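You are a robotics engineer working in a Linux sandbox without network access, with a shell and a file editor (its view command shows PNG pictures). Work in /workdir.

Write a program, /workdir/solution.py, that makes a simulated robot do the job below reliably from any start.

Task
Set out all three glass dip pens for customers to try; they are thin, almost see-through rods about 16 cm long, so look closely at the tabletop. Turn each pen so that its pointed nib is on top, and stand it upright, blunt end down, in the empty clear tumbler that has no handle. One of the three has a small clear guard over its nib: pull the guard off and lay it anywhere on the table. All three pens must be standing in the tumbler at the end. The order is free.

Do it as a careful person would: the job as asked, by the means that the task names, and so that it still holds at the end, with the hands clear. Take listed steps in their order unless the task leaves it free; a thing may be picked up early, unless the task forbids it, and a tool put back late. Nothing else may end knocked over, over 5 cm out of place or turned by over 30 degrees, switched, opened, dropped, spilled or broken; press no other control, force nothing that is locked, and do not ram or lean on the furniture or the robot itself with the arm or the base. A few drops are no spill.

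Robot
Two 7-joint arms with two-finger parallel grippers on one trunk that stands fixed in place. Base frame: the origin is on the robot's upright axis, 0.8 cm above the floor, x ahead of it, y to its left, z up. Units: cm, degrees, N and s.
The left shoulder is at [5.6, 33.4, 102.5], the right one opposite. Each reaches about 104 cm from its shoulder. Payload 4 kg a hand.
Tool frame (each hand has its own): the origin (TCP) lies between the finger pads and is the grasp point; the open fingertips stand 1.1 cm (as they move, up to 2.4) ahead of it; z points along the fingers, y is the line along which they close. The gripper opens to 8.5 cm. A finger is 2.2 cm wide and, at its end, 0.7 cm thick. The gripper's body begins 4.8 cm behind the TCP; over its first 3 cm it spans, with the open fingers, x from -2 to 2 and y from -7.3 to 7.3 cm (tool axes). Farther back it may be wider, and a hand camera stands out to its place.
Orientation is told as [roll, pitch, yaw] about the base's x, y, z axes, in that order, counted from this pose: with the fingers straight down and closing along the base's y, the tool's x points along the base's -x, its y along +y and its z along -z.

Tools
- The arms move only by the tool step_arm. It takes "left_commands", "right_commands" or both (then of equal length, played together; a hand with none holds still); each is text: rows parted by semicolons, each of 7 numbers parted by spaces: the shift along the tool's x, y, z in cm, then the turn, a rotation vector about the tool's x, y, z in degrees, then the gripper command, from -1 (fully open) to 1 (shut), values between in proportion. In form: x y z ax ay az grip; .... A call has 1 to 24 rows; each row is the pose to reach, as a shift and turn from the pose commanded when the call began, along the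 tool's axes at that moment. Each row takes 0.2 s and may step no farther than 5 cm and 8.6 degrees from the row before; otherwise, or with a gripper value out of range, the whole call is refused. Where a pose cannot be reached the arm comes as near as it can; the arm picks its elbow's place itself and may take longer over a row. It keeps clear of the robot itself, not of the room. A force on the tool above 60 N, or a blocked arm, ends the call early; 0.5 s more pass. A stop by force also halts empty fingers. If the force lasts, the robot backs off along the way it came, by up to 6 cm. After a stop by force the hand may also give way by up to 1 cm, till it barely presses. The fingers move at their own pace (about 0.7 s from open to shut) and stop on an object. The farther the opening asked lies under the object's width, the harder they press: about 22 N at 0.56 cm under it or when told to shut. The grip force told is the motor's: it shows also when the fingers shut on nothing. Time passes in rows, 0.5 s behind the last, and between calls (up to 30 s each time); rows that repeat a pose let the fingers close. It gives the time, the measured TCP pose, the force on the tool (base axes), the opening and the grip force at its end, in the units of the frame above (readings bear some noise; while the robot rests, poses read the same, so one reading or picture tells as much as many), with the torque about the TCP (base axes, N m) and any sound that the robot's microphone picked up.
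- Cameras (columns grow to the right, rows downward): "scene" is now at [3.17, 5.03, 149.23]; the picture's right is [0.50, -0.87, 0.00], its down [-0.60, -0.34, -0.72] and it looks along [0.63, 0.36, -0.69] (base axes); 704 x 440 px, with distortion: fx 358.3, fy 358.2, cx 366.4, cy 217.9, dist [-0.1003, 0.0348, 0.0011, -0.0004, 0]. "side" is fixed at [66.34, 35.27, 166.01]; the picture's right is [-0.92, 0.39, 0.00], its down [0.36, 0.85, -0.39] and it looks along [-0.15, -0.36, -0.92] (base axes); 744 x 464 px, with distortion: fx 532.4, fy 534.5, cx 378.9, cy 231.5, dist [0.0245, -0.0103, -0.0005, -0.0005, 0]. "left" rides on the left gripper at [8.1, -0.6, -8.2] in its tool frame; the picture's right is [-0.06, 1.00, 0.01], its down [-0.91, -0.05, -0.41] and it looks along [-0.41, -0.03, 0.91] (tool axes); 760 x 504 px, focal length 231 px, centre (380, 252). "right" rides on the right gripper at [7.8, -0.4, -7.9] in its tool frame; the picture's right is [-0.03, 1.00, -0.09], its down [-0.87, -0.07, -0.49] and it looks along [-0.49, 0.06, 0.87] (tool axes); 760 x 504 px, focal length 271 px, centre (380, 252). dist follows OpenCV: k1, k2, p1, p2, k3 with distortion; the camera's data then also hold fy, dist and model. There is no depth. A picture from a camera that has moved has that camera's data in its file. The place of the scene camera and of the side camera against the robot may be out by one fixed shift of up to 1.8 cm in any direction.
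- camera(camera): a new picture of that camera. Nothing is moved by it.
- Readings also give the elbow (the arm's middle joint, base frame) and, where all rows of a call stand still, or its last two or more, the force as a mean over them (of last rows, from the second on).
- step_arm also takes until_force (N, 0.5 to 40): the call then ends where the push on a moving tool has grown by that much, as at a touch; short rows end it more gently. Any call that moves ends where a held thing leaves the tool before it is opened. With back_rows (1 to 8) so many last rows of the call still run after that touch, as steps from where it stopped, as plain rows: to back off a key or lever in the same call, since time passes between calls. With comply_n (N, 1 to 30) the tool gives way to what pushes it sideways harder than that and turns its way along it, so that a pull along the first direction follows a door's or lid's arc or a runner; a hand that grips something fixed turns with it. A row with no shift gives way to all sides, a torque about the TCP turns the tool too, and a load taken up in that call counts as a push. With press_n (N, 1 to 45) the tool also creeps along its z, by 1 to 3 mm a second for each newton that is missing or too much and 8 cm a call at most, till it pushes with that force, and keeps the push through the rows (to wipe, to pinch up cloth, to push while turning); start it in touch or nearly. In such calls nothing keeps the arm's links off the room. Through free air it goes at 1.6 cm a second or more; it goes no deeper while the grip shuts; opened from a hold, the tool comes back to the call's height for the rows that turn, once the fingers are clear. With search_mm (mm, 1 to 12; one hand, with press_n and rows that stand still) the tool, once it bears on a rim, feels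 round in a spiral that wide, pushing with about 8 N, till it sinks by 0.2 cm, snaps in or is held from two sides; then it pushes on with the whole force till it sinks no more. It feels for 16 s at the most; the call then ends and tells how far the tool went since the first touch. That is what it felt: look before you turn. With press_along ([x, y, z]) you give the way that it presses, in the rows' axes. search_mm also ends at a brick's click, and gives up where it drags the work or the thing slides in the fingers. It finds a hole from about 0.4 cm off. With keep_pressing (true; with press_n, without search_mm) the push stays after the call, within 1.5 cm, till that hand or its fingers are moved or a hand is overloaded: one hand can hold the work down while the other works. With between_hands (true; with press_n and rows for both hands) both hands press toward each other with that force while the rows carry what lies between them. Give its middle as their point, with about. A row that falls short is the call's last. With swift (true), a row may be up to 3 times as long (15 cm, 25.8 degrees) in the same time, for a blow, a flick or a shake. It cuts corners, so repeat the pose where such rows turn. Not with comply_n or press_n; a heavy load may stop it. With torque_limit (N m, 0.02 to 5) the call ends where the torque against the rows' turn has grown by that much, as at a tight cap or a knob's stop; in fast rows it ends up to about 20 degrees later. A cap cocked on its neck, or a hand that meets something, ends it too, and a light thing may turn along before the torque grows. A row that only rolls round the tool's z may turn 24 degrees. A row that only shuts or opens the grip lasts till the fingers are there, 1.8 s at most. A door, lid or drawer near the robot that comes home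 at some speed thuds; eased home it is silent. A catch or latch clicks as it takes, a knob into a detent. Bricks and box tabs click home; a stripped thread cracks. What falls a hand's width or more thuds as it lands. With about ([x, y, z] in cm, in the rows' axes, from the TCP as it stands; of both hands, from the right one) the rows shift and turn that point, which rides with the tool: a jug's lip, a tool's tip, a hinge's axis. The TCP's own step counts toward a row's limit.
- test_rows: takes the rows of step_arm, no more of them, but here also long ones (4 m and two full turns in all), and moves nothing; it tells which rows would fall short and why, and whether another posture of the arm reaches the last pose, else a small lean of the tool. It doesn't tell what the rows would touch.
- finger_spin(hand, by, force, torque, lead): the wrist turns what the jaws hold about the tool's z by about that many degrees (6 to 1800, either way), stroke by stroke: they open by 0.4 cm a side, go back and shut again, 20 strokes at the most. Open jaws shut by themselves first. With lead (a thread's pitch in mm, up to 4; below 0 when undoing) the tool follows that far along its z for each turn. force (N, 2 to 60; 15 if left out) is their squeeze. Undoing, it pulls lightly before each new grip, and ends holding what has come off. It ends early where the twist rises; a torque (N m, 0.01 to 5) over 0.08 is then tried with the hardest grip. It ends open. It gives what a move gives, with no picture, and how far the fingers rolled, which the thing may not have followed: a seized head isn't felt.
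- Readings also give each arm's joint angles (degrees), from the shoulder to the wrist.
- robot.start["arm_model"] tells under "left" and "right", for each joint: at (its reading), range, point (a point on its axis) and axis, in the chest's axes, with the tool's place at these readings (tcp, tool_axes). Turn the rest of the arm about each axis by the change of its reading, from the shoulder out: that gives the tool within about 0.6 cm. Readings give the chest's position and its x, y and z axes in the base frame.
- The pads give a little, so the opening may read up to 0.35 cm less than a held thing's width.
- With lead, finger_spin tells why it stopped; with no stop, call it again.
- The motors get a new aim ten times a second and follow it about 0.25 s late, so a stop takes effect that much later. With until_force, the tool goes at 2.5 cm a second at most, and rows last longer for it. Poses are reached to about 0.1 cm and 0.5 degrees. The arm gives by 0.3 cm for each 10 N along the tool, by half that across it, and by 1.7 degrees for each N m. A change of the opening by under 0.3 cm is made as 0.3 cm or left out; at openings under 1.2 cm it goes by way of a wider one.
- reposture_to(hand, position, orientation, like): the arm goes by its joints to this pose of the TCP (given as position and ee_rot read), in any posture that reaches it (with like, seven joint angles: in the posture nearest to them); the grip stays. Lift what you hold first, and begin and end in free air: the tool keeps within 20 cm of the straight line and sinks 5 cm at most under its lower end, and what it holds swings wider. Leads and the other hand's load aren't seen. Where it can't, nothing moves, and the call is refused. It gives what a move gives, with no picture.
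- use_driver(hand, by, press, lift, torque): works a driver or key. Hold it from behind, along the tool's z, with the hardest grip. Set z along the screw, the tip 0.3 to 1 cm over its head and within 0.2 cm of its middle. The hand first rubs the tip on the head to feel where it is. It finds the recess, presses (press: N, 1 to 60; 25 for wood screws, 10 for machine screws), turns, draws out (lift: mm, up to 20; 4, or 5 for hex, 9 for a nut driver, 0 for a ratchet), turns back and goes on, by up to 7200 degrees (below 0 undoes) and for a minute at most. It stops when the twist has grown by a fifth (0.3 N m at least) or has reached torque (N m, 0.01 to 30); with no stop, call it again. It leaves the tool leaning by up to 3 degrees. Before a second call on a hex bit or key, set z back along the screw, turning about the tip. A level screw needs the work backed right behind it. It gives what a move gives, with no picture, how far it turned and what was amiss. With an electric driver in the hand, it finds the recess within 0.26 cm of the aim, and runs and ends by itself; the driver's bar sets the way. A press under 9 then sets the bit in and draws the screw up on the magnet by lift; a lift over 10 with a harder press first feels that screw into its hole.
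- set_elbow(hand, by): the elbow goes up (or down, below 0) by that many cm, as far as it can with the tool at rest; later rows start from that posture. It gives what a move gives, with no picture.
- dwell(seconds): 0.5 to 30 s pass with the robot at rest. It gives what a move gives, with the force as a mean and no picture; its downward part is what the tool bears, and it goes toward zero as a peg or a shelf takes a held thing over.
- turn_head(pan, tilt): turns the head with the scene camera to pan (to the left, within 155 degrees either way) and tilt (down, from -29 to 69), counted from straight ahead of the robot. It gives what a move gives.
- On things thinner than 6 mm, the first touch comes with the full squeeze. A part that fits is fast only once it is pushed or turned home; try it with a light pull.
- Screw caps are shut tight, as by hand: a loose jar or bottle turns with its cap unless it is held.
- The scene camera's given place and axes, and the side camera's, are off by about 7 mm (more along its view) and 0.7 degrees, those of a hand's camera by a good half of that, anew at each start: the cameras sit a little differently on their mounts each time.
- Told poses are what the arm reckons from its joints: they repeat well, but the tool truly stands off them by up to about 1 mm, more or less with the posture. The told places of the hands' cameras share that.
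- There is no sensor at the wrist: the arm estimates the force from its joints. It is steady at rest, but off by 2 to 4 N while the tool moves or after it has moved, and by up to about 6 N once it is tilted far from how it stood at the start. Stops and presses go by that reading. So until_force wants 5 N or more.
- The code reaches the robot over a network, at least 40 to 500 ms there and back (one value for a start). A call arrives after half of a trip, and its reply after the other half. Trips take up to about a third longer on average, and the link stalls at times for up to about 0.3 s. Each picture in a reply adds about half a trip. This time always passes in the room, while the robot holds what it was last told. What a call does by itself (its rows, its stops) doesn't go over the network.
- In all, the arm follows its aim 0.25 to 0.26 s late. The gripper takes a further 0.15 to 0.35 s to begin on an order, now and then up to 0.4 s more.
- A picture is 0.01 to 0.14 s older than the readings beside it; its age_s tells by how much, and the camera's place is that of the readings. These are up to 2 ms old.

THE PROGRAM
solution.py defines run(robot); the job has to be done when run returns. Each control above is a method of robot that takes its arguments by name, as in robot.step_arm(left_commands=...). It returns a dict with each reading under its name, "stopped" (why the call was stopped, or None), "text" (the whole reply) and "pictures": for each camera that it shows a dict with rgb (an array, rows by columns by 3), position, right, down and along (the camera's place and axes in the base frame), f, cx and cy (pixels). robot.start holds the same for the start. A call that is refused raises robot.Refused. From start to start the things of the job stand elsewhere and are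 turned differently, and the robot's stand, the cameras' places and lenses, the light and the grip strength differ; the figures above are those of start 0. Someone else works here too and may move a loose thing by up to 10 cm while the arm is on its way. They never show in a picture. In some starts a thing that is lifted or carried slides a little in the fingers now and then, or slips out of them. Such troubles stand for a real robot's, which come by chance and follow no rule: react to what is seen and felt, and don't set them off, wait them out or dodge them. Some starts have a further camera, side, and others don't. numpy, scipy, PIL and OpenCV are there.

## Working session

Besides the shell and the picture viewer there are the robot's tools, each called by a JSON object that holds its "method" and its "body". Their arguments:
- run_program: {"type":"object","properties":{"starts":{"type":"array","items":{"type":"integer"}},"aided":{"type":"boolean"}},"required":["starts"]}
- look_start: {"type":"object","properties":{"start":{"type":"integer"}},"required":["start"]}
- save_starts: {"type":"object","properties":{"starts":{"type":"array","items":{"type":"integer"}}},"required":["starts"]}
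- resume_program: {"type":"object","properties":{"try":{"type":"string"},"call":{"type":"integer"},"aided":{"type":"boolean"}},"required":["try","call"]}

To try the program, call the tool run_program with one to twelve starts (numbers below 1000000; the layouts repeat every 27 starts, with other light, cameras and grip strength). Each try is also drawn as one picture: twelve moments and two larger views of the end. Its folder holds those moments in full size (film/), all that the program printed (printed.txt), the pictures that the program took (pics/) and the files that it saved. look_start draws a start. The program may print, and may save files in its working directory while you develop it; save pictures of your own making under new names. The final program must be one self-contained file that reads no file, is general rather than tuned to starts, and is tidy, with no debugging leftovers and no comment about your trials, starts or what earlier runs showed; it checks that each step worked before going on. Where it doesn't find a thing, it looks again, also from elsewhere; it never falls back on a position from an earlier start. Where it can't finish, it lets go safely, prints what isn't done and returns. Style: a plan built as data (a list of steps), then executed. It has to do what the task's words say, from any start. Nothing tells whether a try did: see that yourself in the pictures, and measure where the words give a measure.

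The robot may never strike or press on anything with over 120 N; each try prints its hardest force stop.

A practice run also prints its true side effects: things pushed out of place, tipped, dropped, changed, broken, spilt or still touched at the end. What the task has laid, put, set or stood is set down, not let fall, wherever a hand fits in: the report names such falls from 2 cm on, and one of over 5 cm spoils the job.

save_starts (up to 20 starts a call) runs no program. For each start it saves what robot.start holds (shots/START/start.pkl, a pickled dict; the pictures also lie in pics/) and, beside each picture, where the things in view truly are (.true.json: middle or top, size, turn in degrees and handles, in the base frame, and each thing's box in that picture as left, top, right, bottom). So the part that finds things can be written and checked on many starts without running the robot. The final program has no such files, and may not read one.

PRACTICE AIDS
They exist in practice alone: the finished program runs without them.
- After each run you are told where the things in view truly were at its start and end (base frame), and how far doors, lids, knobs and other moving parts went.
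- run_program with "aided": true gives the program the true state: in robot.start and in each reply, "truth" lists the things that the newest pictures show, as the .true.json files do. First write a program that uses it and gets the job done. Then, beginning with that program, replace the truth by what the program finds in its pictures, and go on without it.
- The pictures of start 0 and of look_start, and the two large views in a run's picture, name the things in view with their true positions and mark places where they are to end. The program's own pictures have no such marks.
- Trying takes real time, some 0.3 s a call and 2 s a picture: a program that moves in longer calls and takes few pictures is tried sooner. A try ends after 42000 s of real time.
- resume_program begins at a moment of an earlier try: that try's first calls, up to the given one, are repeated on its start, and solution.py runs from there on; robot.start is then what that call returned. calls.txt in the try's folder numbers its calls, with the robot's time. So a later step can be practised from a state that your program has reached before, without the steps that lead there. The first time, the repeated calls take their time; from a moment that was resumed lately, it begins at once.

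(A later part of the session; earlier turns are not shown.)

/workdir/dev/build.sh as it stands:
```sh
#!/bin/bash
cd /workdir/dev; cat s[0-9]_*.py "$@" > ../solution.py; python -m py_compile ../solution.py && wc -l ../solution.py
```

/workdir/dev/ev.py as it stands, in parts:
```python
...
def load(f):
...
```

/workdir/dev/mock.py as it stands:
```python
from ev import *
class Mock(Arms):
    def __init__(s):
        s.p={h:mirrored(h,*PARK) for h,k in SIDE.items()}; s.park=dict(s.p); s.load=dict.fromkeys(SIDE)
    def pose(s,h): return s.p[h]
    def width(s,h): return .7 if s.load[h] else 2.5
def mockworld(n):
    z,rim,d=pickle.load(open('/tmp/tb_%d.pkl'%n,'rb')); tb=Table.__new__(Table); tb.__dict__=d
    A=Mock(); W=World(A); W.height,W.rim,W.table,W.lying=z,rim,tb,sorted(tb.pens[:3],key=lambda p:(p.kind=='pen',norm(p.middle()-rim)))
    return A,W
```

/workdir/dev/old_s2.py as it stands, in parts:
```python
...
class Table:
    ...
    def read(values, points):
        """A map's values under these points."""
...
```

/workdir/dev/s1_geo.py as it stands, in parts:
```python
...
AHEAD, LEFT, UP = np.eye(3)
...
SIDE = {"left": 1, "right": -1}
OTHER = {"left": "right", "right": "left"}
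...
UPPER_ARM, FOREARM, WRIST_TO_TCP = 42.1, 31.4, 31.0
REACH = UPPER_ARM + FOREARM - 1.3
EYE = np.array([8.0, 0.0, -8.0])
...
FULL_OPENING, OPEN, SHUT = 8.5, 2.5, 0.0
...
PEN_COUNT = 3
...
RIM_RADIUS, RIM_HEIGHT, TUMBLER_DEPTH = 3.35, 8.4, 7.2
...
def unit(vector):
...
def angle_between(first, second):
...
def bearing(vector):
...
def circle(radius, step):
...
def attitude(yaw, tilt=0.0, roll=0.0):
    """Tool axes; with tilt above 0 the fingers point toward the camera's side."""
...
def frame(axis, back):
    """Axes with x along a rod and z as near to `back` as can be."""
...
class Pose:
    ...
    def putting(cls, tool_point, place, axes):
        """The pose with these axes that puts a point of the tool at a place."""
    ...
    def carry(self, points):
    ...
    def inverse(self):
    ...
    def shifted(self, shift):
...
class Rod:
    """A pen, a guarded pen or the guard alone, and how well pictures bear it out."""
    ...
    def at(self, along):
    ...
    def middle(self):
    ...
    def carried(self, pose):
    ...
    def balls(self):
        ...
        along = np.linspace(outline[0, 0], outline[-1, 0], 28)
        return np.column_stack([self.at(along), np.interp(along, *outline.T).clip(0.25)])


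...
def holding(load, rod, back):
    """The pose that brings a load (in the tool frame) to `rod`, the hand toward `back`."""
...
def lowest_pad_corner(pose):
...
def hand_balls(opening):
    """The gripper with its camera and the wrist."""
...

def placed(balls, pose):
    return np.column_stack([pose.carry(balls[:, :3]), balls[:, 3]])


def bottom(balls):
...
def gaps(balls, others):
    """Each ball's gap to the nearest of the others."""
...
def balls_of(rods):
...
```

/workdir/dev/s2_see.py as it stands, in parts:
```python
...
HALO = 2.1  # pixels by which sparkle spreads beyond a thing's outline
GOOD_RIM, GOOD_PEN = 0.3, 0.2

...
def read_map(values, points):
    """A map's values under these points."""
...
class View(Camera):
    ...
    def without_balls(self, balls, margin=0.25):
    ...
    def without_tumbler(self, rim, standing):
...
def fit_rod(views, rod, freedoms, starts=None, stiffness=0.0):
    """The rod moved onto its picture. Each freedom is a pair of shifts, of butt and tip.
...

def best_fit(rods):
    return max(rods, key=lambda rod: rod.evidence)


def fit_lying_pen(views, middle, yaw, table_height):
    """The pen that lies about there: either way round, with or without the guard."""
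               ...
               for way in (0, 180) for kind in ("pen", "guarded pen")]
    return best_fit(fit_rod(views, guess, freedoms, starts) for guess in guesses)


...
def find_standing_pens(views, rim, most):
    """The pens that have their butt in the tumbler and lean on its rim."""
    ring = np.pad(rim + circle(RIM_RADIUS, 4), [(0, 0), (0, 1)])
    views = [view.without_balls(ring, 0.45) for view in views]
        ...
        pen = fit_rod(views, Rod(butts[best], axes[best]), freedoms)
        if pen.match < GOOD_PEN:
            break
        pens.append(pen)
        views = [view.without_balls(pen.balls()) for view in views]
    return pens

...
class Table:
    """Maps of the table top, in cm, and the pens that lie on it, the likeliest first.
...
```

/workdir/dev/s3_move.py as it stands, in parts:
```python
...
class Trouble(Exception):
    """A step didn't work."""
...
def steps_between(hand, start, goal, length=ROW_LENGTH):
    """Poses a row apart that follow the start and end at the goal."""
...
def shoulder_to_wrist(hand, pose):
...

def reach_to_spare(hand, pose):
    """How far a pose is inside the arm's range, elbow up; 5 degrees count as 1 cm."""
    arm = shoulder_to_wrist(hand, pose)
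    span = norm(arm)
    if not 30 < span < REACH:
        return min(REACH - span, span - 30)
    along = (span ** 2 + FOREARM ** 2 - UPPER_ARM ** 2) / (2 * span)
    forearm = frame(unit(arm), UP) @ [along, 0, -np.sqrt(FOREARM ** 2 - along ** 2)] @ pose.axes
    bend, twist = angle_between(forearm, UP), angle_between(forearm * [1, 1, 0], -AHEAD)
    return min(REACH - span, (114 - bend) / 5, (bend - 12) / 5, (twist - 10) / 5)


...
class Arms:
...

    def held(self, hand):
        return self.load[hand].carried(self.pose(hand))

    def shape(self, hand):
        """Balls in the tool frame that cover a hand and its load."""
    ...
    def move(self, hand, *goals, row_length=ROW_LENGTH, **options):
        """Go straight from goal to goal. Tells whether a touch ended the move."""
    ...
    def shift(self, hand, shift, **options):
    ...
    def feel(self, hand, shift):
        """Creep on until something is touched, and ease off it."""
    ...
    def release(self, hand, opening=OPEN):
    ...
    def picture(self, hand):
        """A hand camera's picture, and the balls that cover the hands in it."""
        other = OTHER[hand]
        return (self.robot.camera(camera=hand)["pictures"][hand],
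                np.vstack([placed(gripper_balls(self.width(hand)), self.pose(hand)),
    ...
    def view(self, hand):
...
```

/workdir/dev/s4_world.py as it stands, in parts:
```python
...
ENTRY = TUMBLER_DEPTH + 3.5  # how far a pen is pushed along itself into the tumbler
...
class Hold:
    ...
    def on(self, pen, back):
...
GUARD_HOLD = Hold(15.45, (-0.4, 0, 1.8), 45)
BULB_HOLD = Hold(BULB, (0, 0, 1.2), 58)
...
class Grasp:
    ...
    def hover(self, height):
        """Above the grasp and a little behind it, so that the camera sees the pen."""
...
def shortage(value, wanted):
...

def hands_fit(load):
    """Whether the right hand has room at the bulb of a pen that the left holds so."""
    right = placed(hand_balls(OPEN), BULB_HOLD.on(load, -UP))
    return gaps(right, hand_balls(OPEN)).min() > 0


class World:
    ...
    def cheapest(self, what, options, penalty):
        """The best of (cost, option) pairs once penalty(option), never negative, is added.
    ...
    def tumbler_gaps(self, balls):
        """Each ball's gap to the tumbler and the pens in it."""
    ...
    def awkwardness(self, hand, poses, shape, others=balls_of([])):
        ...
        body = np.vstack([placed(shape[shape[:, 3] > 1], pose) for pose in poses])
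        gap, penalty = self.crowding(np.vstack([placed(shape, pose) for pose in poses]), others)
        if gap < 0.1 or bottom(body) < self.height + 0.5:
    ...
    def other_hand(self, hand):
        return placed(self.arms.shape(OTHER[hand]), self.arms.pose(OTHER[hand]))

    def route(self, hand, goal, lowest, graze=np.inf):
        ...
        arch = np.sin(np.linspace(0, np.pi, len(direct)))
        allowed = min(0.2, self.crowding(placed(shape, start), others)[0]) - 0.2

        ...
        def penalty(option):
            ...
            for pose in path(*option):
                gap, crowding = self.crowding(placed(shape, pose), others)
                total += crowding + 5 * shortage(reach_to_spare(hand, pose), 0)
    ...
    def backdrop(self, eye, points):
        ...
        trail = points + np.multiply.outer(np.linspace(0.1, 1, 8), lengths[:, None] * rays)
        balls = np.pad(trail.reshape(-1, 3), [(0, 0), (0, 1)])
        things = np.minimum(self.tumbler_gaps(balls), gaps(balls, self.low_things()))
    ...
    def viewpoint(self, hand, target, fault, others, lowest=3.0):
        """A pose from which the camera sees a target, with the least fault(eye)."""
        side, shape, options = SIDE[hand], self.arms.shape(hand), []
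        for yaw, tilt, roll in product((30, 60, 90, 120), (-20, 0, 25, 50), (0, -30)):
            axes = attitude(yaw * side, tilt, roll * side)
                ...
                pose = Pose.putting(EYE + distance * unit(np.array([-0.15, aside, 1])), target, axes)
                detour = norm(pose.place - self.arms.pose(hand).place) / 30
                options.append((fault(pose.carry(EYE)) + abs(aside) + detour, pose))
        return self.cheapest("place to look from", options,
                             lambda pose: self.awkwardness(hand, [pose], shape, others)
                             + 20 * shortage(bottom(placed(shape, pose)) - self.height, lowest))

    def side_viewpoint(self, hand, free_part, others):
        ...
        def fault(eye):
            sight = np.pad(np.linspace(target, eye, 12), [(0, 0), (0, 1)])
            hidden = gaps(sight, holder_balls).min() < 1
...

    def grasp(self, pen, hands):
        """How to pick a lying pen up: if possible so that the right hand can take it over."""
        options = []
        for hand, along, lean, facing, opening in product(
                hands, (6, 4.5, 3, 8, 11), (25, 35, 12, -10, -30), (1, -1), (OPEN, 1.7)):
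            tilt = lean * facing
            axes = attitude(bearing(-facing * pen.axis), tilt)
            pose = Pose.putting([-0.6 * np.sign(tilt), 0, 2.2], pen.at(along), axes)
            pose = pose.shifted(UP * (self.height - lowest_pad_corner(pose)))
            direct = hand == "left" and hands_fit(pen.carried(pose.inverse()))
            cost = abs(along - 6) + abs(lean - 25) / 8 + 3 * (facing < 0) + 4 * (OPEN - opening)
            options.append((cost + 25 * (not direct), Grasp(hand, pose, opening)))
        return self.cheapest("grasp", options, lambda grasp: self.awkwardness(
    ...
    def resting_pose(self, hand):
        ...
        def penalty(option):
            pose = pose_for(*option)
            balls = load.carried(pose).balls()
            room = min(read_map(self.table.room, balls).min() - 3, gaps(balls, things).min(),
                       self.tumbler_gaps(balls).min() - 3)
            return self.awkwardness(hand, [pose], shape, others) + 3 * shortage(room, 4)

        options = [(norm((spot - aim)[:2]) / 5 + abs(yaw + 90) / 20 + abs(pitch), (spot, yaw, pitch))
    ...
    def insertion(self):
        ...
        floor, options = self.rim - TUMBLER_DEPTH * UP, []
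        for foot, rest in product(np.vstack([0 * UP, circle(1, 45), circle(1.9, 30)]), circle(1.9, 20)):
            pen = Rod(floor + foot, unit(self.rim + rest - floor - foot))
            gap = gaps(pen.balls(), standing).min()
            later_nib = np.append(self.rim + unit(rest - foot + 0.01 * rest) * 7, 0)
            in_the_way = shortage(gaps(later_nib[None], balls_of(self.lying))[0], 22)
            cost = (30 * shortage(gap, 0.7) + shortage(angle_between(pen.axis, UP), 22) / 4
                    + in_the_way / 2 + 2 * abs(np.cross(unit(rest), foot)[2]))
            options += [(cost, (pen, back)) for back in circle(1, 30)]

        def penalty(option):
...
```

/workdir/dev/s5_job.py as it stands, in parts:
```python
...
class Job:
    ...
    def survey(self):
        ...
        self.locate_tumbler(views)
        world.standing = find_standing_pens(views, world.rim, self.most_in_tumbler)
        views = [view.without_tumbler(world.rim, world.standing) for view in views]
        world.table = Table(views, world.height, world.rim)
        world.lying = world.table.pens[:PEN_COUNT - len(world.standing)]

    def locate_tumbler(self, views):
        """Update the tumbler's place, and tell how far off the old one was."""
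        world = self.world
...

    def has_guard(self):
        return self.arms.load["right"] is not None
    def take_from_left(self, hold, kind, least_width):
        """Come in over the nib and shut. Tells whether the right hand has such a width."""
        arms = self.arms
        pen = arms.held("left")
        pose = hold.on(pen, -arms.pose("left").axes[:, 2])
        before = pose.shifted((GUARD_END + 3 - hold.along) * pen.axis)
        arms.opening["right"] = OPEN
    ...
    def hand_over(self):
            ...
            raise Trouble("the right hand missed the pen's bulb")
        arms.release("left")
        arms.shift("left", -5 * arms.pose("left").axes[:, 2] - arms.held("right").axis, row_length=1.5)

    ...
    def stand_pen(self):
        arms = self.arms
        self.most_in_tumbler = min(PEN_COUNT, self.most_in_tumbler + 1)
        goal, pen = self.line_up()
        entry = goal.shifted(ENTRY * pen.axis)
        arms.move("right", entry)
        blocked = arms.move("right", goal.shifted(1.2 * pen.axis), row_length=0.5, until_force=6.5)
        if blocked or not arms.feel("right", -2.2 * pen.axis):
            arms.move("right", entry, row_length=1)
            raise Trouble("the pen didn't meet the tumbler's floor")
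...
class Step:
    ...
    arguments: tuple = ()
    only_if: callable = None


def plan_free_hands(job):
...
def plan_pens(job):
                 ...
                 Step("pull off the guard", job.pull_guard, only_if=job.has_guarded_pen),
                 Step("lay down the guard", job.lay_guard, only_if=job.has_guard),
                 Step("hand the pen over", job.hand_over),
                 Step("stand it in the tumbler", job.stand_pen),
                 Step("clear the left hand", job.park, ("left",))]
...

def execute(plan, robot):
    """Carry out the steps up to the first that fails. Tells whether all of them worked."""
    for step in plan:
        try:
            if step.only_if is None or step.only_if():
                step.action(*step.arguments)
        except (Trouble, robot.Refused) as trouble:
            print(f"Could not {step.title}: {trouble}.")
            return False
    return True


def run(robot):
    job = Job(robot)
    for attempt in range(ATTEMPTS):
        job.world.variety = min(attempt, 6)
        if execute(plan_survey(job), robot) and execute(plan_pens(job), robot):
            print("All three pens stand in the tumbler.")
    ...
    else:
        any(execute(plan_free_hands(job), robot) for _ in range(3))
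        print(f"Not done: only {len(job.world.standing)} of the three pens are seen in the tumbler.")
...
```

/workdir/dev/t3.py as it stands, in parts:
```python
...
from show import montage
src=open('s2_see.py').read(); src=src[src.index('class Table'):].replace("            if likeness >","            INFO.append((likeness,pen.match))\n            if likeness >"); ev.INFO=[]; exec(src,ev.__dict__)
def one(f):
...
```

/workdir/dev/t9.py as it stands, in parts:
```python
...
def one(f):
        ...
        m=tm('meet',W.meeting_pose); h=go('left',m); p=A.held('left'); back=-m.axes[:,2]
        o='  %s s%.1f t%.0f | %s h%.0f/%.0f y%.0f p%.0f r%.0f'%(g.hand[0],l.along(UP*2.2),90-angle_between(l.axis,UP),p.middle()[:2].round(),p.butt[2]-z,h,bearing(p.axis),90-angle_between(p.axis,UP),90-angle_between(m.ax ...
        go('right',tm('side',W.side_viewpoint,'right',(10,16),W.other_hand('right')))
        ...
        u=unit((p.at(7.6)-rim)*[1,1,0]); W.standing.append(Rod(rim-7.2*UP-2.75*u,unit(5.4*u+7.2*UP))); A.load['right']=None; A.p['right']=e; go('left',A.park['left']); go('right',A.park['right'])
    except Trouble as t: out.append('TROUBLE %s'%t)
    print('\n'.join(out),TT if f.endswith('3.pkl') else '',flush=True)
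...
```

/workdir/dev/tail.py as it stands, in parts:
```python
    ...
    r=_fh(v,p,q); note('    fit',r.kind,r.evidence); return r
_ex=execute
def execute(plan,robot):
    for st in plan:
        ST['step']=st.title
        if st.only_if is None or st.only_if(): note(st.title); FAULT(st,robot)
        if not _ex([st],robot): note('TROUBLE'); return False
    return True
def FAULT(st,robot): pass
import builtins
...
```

```bash
cd /workdir/dev && python - <<'EOF'
import re
def sub(f,a,b,n=1):
    s=open(f).read(); assert s.count(a)>=1,(f,a); assert n==0 or s.count(a)==n,(f,a,s.count(a)); open(f,'w').write(s.replace(a,b))
# seeing
sub('s2_see.py','GOOD_RIM, GOOD_PEN = 0.3, 0.2','GOOD_RIM, GOOD_PEN, GOOD_STANDING_PEN = 0.3, 0.2, 0.35')
sub('s2_see.py','''def best_fit(rods):
    return max(rods, key=lambda rod: rod.evidence)


''','')
sub('s2_see.py','''    return best_fit(fit_rod(views, guess, freedoms, starts) for guess in guesses)
''','''    fits = [fit_rod(views, guess, freedoms, starts) for guess in guesses]
    return max(fits, key=lambda fit: fit.evidence * np.sqrt(abs(fit.match)))
''')
sub('s2_see.py','''        if pen.match < GOOD_PEN:
            break
        pens.append(pen)
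        views = [view.without_balls(pen.balls()) for view in views]''','''        if pen.match < GOOD_STANDING_PEN:
            break
        pens.append(pen)
        views = [view.without_balls(pen.balls(), 0.35) for view in views]''')
# forearm
sub('s3_move.py','''def reach_to_spare(hand, pose):
    """How far a pose is inside the arm's range, elbow up; 5 degrees count as 1 cm."""
    arm = shoulder_to_wrist(hand, pose)
    span = norm(arm)
    if not 30 < span < REACH:
        return min(REACH - span, span - 30)
    along = (span ** 2 + FOREARM ** 2 - UPPER_ARM ** 2) / (2 * span)
    forearm = frame(unit(arm), UP) @ [along, 0, -np.sqrt(FOREARM ** 2 - along ** 2)] @ pose.axes
    bend, twist = angle_between(forearm, UP), angle_between(forearm * [1, 1, 0], -AHEAD)
    return min(REACH - span, (114 - bend) / 5, (bend - 12) / 5, (twist - 10) / 5)
''','''def elbow_to_wrist(hand, pose):
    """The forearm when the elbow is at its highest."""
    arm = shoulder_to_wrist(hand, pose)
    span = min(max(norm(arm), LEAST_REACH), REACH)
    along = (span ** 2 + FOREARM ** 2 - UPPER_ARM ** 2) / (2 * span)
    return along * unit(arm) - np.sqrt(FOREARM ** 2 - along ** 2) * unit(UP - unit(arm)[2] * unit(arm))


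def arm_balls(hand, shape, pose):
    """Balls that cover a hand of this shape at a pose, and its forearm."""
    forearm = pose.carry(-WRIST_TO_TCP * UP) - np.outer((0.25, 0.5, 0.75, 1), elbow_to_wrist(hand, pose))
    return np.vstack([placed(shape, pose), as_balls(forearm, 5.5)])


def reach_to_spare(hand, pose):
    """How far a pose is inside the arm's range; 5 degrees at the wrist count as 1 cm."""
    span = norm(shoulder_to_wrist(hand, pose))
    forearm = elbow_to_wrist(hand, pose) @ pose.axes
    bend, twist = angle_between(forearm, UP), angle_between(forearm * [1, 1, 0], -AHEAD)
    return min(REACH - span, span - LEAST_REACH, (114 - bend) / 5, (bend - 12) / 5, (twist - 10) / 5)
''')
sub('s1_geo.py','REACH = UPPER_ARM + FOREARM - 1.3','LEAST_REACH, REACH = 30.0, UPPER_ARM + FOREARM - 1.3')
sub('s1_geo.py','''def placed(balls, pose):
    return np.column_stack([pose.carry(balls[:, :3]), balls[:, 3]])
''','''def as_balls(points, radius=0.0):
    return np.column_stack([points, np.broadcast_to(radius, len(points))])


def placed(balls, pose):
    return as_balls(pose.carry(balls[:, :3]), balls[:, 3])
''')
sub('s1_geo.py','return np.column_stack([self.at(along), np.interp(along, *outline.T).clip(0.25)])','return as_balls(self.at(along), np.interp(along, *outline.T).clip(0.25))')
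sub('s2_see.py','ring = np.pad(rim + circle(RIM_RADIUS, 4), [(0, 0), (0, 1)])','ring = as_balls(rim + circle(RIM_RADIUS, 4))')
sub('s4_world.py','balls = np.pad(trail.reshape(-1, 3), [(0, 0), (0, 1)])','balls = as_balls(trail.reshape(-1, 3))')
sub('s4_world.py','sight = np.pad(np.linspace(target, eye, 12), [(0, 0), (0, 1)])','sight = as_balls(np.linspace(target, eye, 12))')
sub('s4_world.py','self.crowding(np.vstack([placed(shape, pose) for pose in poses]), others)','self.crowding(np.vstack([arm_balls(hand, shape, pose) for pose in poses]), others)')
sub('s4_world.py','''        return placed(self.arms.shape(OTHER[hand]), self.arms.pose(OTHER[hand]))''','''        other = OTHER[hand]
        return arm_balls(other, self.arms.shape(other), self.arms.pose(other))''')
sub('s4_world.py','self.crowding(placed(shape, start), others)','self.crowding(arm_balls(hand, shape, start), others)')
sub('s4_world.py','self.crowding(placed(shape, pose), others)','self.crowding(arm_balls(hand, shape, pose), others)')
# hands fit
sub('s4_world.py','''def hands_fit(load):
    """Whether the right hand has room at the bulb of a pen that the left holds so."""
    right = placed(hand_balls(OPEN), BULB_HOLD.on(load, -UP))
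    return gaps(right, hand_balls(OPEN)).min() > 0
''','''def hands_fit(load, margin=0.0):
    """Whether the right hand has room at the bulb of a pen that the left holds so."""
    right = placed(hand_balls(OPEN), BULB_HOLD.on(load, -UP))
    return gaps(right, hand_balls(OPEN)).min() > margin
''')
sub('s4_world.py','''    def grasp(self, pen, hands):
        """How to pick a lying pen up: if possible so that the right hand can take it over."""
        options = []
        for hand, along, lean, facing, opening in product(
                hands, (6, 4.5, 3, 8, 11), (25, 35, 12, -10, -30), (1, -1), (OPEN, 1.7)):
            tilt = lean * facing
            axes = attitude(bearing(-facing * pen.axis), tilt)
            pose = Pose.putting([-0.6 * np.sign(tilt), 0, 2.2], pen.at(along), axes)
            pose = pose.shifted(UP * (self.height - lowest_pad_corner(pose)))
            direct = hand == "left" and hands_fit(pen.carried(pose.inverse()))
            cost = abs(along - 6) + abs(lean - 25) / 8 + 3 * (facing < 0) + 4 * (OPEN - opening)
''','''    def astride(self, pen, along=6, lean=30, facing=1):
        """The pose with the fingertips on the table at either side of a lying pen. They
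        lean toward its nib; the camera is on the nib's side, or with facing -1 opposite."""
        axes = attitude(bearing(-facing * pen.axis), lean * facing)
        pose = Pose.putting([-0.6 * np.sign(lean * facing), 0, 2.2], pen.at(along), axes)
        return pose.shifted(UP * (self.height - lowest_pad_corner(pose)))

    def grasp(self, pen, hands):
        """How to pick a lying pen up: if possible so that the right hand can take it over."""
        options = []
        for hand, along, lean, facing, opening in product(
                hands, (6, 5, 4, 3, 8, 11), (30, 24, 38, 16, -10, -30), (1, -1), (OPEN, 1.7)):
            pose = self.astride(pen, along, lean, facing)
            direct = hand == "left" and hands_fit(pen.carried(pose.inverse()), margin=0.9)
            cost = abs(along - 6) + abs(lean - 30) / 8 + 3 * (facing < 0) + 4 * (OPEN - opening)
''')
sub('s4_world.py','''            balls = load.carried(pose).balls()
            room = min(read_map(self.table.room, balls).min() - 3, gaps(balls, things).min(),
                       self.tumbler_gaps(balls).min() - 3)
            return self.awkwardness(hand, [pose], shape, others) + 3 * shortage(room, 4)
''','''            rod = load.carried(pose)
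            balls = rod.balls()
            room = min(read_map(self.table.room, balls).min() - 3, gaps(balls, things).min(),
                       self.tumbler_gaps(balls).min() - 3)
            total = self.awkwardness(hand, [pose], shape, others) + 3 * shortage(room, 4)
            if rod.kind == "guard" or total == np.inf:
                return total
            return total + min(self.awkwardness("left", [self.astride(rod)], hand_balls(OPEN)), 30)
''')
sub('s4_world.py','''        for foot, rest in product(np.vstack([0 * UP, circle(1, 45), circle(1.9, 30)]), circle(1.9, 20)):
            pen = Rod(floor + foot, unit(self.rim + rest - floor - foot))
            gap = gaps(pen.balls(), standing).min()
            later_nib = np.append(self.rim + unit(rest - foot + 0.01 * rest) * 7, 0)
            in_the_way = shortage(gaps(later_nib[None], balls_of(self.lying))[0], 22)
            cost = (30 * shortage(gap, 0.7) + shortage(angle_between(pen.axis, UP), 22) / 4
                    + in_the_way / 2 + 2 * abs(np.cross(unit(rest), foot)[2]))
            options += [(cost, (pen, back)) for back in circle(1, 30)]
''','''        for outward, foot in product(circle(1, 15), (-1, 0, 0.5, 1, 1.5)):
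            pen = Rod(floor + foot * outward, unit((2.2 - foot) * outward + TUMBLER_DEPTH * UP))
            later_nib = as_balls([self.rim + 7 * outward + 5 * UP])
            cost = (30 * shortage(gaps(pen.balls(), standing).min(), 0.6) + 2 * (foot + 1)
                    + shortage(gaps(later_nib, balls_of(self.lying))[0], 22) / 2
                    + shortage(gaps(later_nib, standing)[0], 6))
            options += [(cost, (pen, back)) for back in circle(1, 30)]
''')
EOF
cat > u7.py <<'EOF'
from mock import *
from multiprocessing import Pool
def one(n):
    A,W=mockworld(n); z,rim=W.height,W.rim
    out=['%d rim %s'%(n,rim[:2].round())]; TT={}
    def tm(n,fn,*a):
        t=time.time(); r=fn(*a); TT[n]=max(TT.get(n,0),round(time.time()-t,1)); return r
    def go(h,p,low=2):
        r=tm('route',W.route,h,p,low); A.p[h]=p; return max(bottom(placed(A.shape(h),q))-z for q in r)
    try:
      while W.lying:
        pen=W.lying.pop(0); g=tm('grasp',W.grasp,pen,SIDE); go(g.hand,g.hover(10)); A.p[g.hand]=g.pose; l=A.load['left']=pen.carried(g.pose.inverse()); A.p['left']=g.pose.shifted(3*UP)
        m=tm('meet',W.meeting_pose); h=go('left',m); p=A.held('left'); back=-m.axes[:,2]
        o='  %s s%.1f t%.0f | %s h%.0f/%.0f y%.0f p%.0f r%.0f'%(g.hand[0],l.along(UP*2.2),90-angle_between(l.axis,UP),p.middle()[:2].round(),p.butt[2]-z,h,bearing(p.axis),90-angle_between(p.axis,UP),90-angle_between(m.axes[:,1],UP))
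        go('right',tm('side',W.side_viewpoint,'right',(10,17.4),W.other_hand('right')))
        if p.kind!='pen':
            q=GUARD_HOLD.on(p,back); go('right',q.shifted(4*p.axis)); A.load['right']=replace(p,kind='guard').carried(q.inverse()); r=tm('rest',W.resting_pose,'right'); go('right',r); W.guard=A.held('right'); A.load['right']=None; o+=' G%s'%W.guard.middle()[:2].round()
        q=BULB_HOLD.on(p,back); go('right',q.shifted(8*p.axis)); A.p['right']=q; A.load={'left':None,'right':replace(p,kind='pen').carried(q.inverse())}; A.p['left']=m.shifted(5*back-p.axis); go('left',A.park['left'],10)
        pen,b=tm('ins',W.insertion); q=holding(A.load['right'],pen,b); e=q.shifted(ENTRY*pen.axis); go('right',e,10.5)
        if not W.lying and len(sys.argv)>2: r=A.load['right'].carried(tm('restpen',W.resting_pose,'right')); o+=' REST %s y%.0f'%(r.middle()[:2].round(),bearing(r.axis))
        v=tm('side',W.side_viewpoint,'left',(-1,8),np.vstack([W.other_hand('left'),placed(A.shape('right'),q)])); go('left',v,4); eye=v.carry(EYE)-A.held('right').at(4); A.p['right']=q; p=A.held('right')
        o+=' | az%.0f l%.0f gap%.1f b%.0f sq%.1f d%.0f'%(bearing(p.axis),angle_between(p.axis,UP),min(9,gaps(p.balls(),balls_of(W.standing)).min()),bearing(b),abs(unit(eye)@q.axes[:,1]),norm(eye)); out.append(o)
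        u=unit((p.at(7.6)-rim)*[1,1,0]); W.standing.append(Rod(rim-7.2*UP-2.75*u,unit(5.4*u+7.2*UP))); A.load['right']=None; A.p['right']=e; go('left',A.park['left'],10); go('right',A.park['right'],10)
    except Trouble as t: out.append('TROUBLE %s'%t)
    print('\n'.join(out),{k:v for k,v in TT.items() if v>2},flush=True)
with Pool(2) as p: p.map(one,eval(sys.argv[1]))
EOF
python u7.py "(1,3,4,7,13,16)" rest
```

```text
1 rim [ 74. -35.]
  l s6.5 t28 | [70.  2.] h3/3 y-90 p0 r0 G[ 70. -14.] | az-120 l17 gap9.0 b90 sq0.6 d24
  l s6.5 t28 | [70. 14.] h3/3 y-90 p0 r0 | az180 l13 gap0.7 b90 sq0.8 d17
  l s6.5 t28 | [70. 14.] h3/3 y-90 p0 r0 REST [74. 10.] y-90 | az-60 l9 gap0.7 b-150 sq0.7 d24 {}
3 rim [67.  7.]
  l s6.5 t28 | [ 70. -10.] h3/6 y-90 p-0 r0 G[ 70. -26.] | az-75 l17 gap9.0 b150 sq0.7 d17
  l s6.5 t28 | [82.  6.] h3/3 y-90 p0 r-25 | az-135 l13 gap0.7 b150 sq0.7 d17
  l s6.5 t28 | [82.  6.] h3/3 y-90 p-0 r-25 REST [74. 10.] y-90 | az150 l6 gap0.7 b150 sq0.7 d17 {}
7 rim [59. -1.]
  l s6.5 t28 | [70.  2.] h3/3 y-90 p-0 r-0 G[ 70. -18.] | az-90 l24 gap9.0 b90 sq0.8 d24
  l s6.5 t28 | [70.  2.] h3/3 y-90 p0 r0 | az-150 l13 gap0.7 b120 sq0.5 d24
TROUBLE found no clear way for the left hand {}
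4 rim [67.  0.]
  l s6.5 t28 | [66. 26.] h3/3 y-90 p18 r0 G[ 74. -10.] | az-90 l17 gap9.0 b120 sq0.8 d17
  l s6.5 t28 | [66. 26.] h3/3 y-90 p18 r0 G[78. 18.] | az-150 l13 gap0.7 b120 sq0.9 d17
  l s6.5 t28 | [66. 26.] h3/3 y-90 p18 r0 REST [66. 22.] y-120 | az150 l9 gap0.7 b-120 sq0.8 d17 {}
13 rim [62. -2.]
  l s6.5 t28 | [74.  2.] h3/3 y-90 p0 r0 G[ 74. -18.] | az-90 l24 gap9.0 b90 sq0.7 d24
  l s6.5 t28 | [74.  2.] h3/3 y-90 p0 r0 | az-150 l13 gap0.7 b120 sq0.5 d24
  l s6.5 t28 | [74.  2.] h3/3 y-90 p0 r0 REST [74.  6.] y-90 | az-30 l9 gap0.7 b-120 sq0.8 d17 {}
16 rim [71.  8.]
  l s6.5 t28 | [62. 10.] h3/3 y-90 p0 r0 G[ 62. -10.] | az-60 l17 gap9.0 b180 sq0.9 d17
  l s6.5 t28 | [62. 10.] h3/3 y-90 p0 r0 | az-120 l13 gap0.7 b150 sq0.7 d17
  l s6.5 t28 | [62. 10.] h3/3 y-90 p0 r0 REST [62. 10.] y-90 | az180 l9 gap0.7 b-90 sq0.7 d17 {}
```

```bash
cd /workdir/dev && cat > ed.py <<'EOF'
def sub(f,a,b,n=1):
    f='/workdir/dev/'+f
    s=open(f).read(); assert s.count(a)>=1,(f,a); assert n==0 or s.count(a)==n,(f,a,s.count(a)); open(f,'w').write(s.replace(a,b))
EOF
python - <<'EOF'
from ed import sub
sub('s4_world.py','''        return self.cheapest("place to look from", options,
                             lambda pose: self.awkwardness(hand, [pose], shape, others)
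                             + 20 * shortage(bottom(placed(shape, pose)) - self.height, lowest))
''','''
        def penalty(pose):
            total = self.awkwardness(hand, [pose], shape, others)
            if total == np.inf:
                return total
            for step in steps_between(hand, start, pose)[2::3]:
                total += 5 * shortage(gaps(arm_balls(hand, shape, step), others).min(), 0)
            return total + 20 * shortage(bottom(placed(shape, pose)) - self.height, lowest)

        return self.cheapest("place to look from", options, penalty)
''')
sub('s4_world.py','''        side, shape, options = SIDE[hand], self.arms.shape(hand), []
''','''        side, shape, start, options = SIDE[hand], self.arms.shape(hand), self.arms.pose(hand), []
''')
sub('s4_world.py','norm(pose.place - self.arms.pose(hand).place) / 30','norm(pose.place - start.place) / 30')
# survey: the three best matches count
sub('s5_job.py','''        world.standing = find_standing_pens(views, world.rim, self.most_in_tumbler)
        views = [view.without_tumbler(world.rim, world.standing) for view in views]
        world.table = Table(views, world.height, world.rim)
        world.lying = world.table.pens[:PEN_COUNT - len(world.standing)]
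''','''        standing = find_standing_pens(views, world.rim, self.most_in_tumbler)
        views = [view.without_tumbler(world.rim, standing) for view in views]
        world.table = Table(views, world.height, world.rim)
        lying = world.table.pens[:PEN_COUNT]
        surest = sorted(standing + lying, key=lambda pen: pen.match)[-PEN_COUNT:]
        world.standing, world.lying = ([pen for pen in pens if pen in surest] for pens in (standing, lying))
''')
sub('s5_job.py','''        blocked = arms.move("right", goal.shifted(1.2 * pen.axis), row_length=0.5, until_force=6.5)
        if blocked or not arms.feel("right", -2.2 * pen.axis):
''','''        blocked = arms.move("right", goal.shifted(1.8 * pen.axis), row_length=0.5, until_force=6.5)
        if blocked or not arms.feel("right", -3.4 * pen.axis):
''')
sub('s5_job.py','''        arms = self.arms
        self.most_in_tumbler = min(PEN_COUNT, self.most_in_tumbler + 1)
        goal, pen = self.line_up()
''','''        arms = self.arms
        goal, pen = self.line_up()
''')
sub('s5_job.py','''        arms.release("left")
        arms.shift("left", -5''','''        self.most_in_tumbler = min(PEN_COUNT, self.most_in_tumbler + 1)
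        arms.release("left")
        arms.shift("left", -5''')
sub('s3_move.py','''    def held(self, hand):
''','''    def held(self, hand):
        if self.load[hand] is None:
            raise Trouble(f"the {hand} hand is empty")
''')
sub('s5_job.py','''    only_if: callable = None
''','''    only_if: callable = None
    again_if: callable = None
''')
sub('s5_job.py','''Step("stand it in the tumbler", job.stand_pen),''','''Step("stand it in the tumbler", job.stand_pen, again_if=job.right_hand_is_full),''')
sub('s5_job.py','has_guard(self)','right_hand_is_full(self)')
sub('s5_job.py','only_if=job.has_guard)','only_if=job.right_hand_is_full)')
sub('s5_job.py','''def execute(plan, robot):
    """Carry out the steps up to the first that fails. Tells whether all of them worked."""
    for step in plan:
        try:
            if step.only_if is None or step.only_if():
                step.action(*step.arguments)
        except (Trouble, robot.Refused) as trouble:
            print(f"Could not {step.title}: {trouble}.")
            return False
    return True
''','''def perform(step, job):
    """Tells whether a step worked, at once or, where it may be repeated, the second time."""
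    for _ in range(2):
        try:
            if step.only_if is None or step.only_if():
                step.action(*step.arguments)
            return True
        except (Trouble, job.arms.robot.Refused) as trouble:
            print(f"Could not {step.title}: {trouble}.")
            job.world.variety = min(job.world.variety + 1, 6)
            if step.again_if is None or not step.again_if():
                break
    return False


def execute(plan, job):
    """Carry out the steps up to the first that fails. Tells whether all of them worked."""
    return all(perform(step, job) for step in plan)
''')
sub('s5_job.py','''    for attempt in range(ATTEMPTS):
        job.world.variety = min(attempt, 6)
        if execute(plan_survey(job), robot) and execute(plan_pens(job), robot):''','''    for _ in range(ATTEMPTS):
        if execute(plan_survey(job), job) and execute(plan_pens(job), job):''')
sub('s5_job.py','execute(plan_free_hands(job), robot)','execute(plan_free_hands(job), job)')
sub('tail.py','''_ex=execute
def execute(plan,robot):
    for st in plan:
        ST['step']=st.title
        if st.only_if is None or st.only_if(): note(st.title); FAULT(st,robot)
        if not _ex([st],robot): note('TROUBLE'); return False
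    return True
def FAULT(st,robot): pass''','''_pf=perform
def perform(st,job):
    ST['step']=st.title
    if st.only_if is None or st.only_if(): note(st.title); FAULT(st,job)
    r=_pf(st,job)
    if not r: note('TROUBLE')
    return r
def FAULT(st,job): pass''')
EOF
python u7.py "(7,13,2,5,6,8,9,10,11,12,14,15)" && ./build.sh tail.py
```

```text
7 rim [59. -1.]
  l s6.5 t28 | [70.  2.] h3/3 y-90 p-0 r-0 G[ 70. -18.] | az-90 l24 gap9.0 b90 sq0.8 d24
  l s6.5 t28 | [70.  2.] h3/3 y-90 p0 r0 | az-150 l13 gap0.7 b120 sq0.5 d24
  l s6.5 t28 | [70.  2.] h3/3 y-90 p-0 r0 | az135 l6 gap0.7 b120 sq0.8 d17 {}
2 rim [ 66. -19.]
  l s6.5 t28 | [66. 26.] h3/3 y-90 p0 r-0 G[70.  6.] | az-90 l24 gap9.0 b90 sq0.7 d17
  l s6.5 t28 | [62. 30.] h3/3 y-90 p-0 r-0 | az-165 l13 gap0.8 b90 sq0.8 d17
  l s6.5 t28 | [66. 26.] h3/3 y-90 p0 r0 | az-30 l6 gap0.7 b-120 sq0.8 d17 {}
13 rim [62. -2.]
  l s6.5 t28 | [74.  2.] h3/3 y-90 p0 r0 G[ 74. -18.] | az-90 l24 gap9.0 b90 sq0.7 d24
  l s6.5 t28 | [74.  2.] h3/3 y-90 p0 r0 | az-150 l13 gap0.7 b120 sq0.5 d24
  l s6.5 t28 | [74.  2.] h3/3 y-90 p0 r0 | az-30 l9 gap0.7 b-120 sq0.8 d17 {}
5 rim [ 62. -32.]
  l s6.5 t28 | [66.  6.] h3/3 y-90 p0 r-0 G[ 66. -10.] | az-90 l24 gap9.0 b90 sq0.9 d17
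  l s6.5 t28 | [62. 10.] h3/3 y-90 p0 r0 | az-165 l13 gap0.8 b90 sq0.8 d17
  l s6.5 t28 | [70. 18.] h3/3 y-90 p0 r0 | az135 l6 gap0.7 b60 sq0.8 d17 {}
6 rim [61. -3.]
  l s6.5 t28 | [70. -2.] h3/3 y-90 p0 r0 G[ 70. -22.] | az-90 l24 gap9.0 b90 sq0.7 d17
  l s6.5 t28 | [70. -2.] h3/3 y-90 p0 r0 | az-150 l13 gap0.7 b120 sq0.7 d17
  l s6.5 t28 | [70. -2.] h3/3 y-90 p0 r0 | az135 l6 gap0.7 b120 sq0.8 d17 {}
9 rim [66. -6.]
  l s6.5 t28 | [62. 18.] h3/3 y-90 p18 r0 G[ 62. -18.] | az-75 l17 gap9.0 b120 sq0.6 d24
  l s6.5 t28 | [62. 18.] h3/3 y-90 p18 r0 | az-135 l13 gap0.7 b150 sq0.7 d17
  l s6.5 t28 | [62. 18.] h3/3 y-90 p18 r-0 | az150 l6 gap0.7 b120 sq0.8 d17 {}
8 rim [ 74. -15.]
  l s6.5 t28 | [62. 14.] h3/3 y-90 p-0 r0 G[66.  2.] | az-90 l17 gap9.0 b120 sq0.6 d24
  l s6.5 t28 | [62. 22.] h3/3 y-90 p0 r0 | az-150 l13 gap0.7 b120 sq0.6 d17
  l s6.5 t28 | [58. 22.] h3/3 y-90 p0 r0 | az150 l9 gap0.7 b-120 sq0.8 d17 {}
10 rim [ 72. -18.]
  l s6.5 t28 | [66. 18.] h3/3 y-90 p0 r0 G[74.  2.] | az-120 l17 gap9.0 b90 sq0.6 d24
  l s6.5 t28 | [74. 18.] h3/3 y-90 p0 r0 | az180 l13 gap0.7 b90 sq0.8 d17
  l s6.5 t28 | [66. 14.] h3/3 y-115 p0 r0 | az-60 l9 gap0.7 b-150 sq0.7 d17 {}
11 rim [ 64. -33.]
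  l s6.5 t28 | [62.  6.] h3/3 y-90 p0 r-0 G[ 66. -10.] | az-90 l24 gap9.0 b90 sq0.7 d17
  l s6.5 t28 | [62. 14.] h3/3 y-90 p0 r0 | az-165 l13 gap0.8 b90 sq0.7 d17
  l s6.5 t28 | [66. 14.] h3/3 y-90 p0 r0 | az135 l6 gap0.7 b-150 sq0.9 d17 {}
14 rim [ 65. -18.]
  l s6.5 t28 | [66. 10.] h3/3 y-90 p18 r0 G[78. -2.] | az-90 l24 gap9.0 b90 sq0.7 d17
  l s6.5 t28 | [70.  6.] h3/3 y-90 p18 r0 | az-150 l13 gap0.7 b120 sq0.6 d17
  l s6.5 t28 | [66. 10.] h3/3 y-90 p18 r0 | az150 l9 gap0.7 b90 sq0.8 d17 {}
12 rim [ 71. -34.]
  l s6.5 t28 | [62. 18.] h3/3 y-90 p0 r0 G[66. -2.] | az-105 l17 gap9.0 b90 sq0.8 d17
  l s6.5 t28 | [66. 18.] h3/3 y-90 p-0 r-0 | az-180 l13 gap0.8 b90 sq0.7 d24
  l s6.5 t28 | [62. 18.] h3/3 y-90 p-0 r0 | az120 l6 gap0.7 b-150 sq0.8 d17 {}
15 rim [ 78. -23.]
  l s6.5 t28 | [66. 14.] h3/3 y-90 p-0 r-0 G[66. -6.] | az-105 l17 gap9.0 b120 sq0.6 d24
  l s6.5 t28 | [70. 14.] h3/3 y-90 p-0 r-0 | az-165 l13 gap0.7 b120 sq0.6 d24
  l s6.5 t28 | [66. 18.] h3/3 y-90 p-0 r0 | az120 l6 gap0.7 b-150 sq0.9 d17 {}
1368 ../solution.py
```

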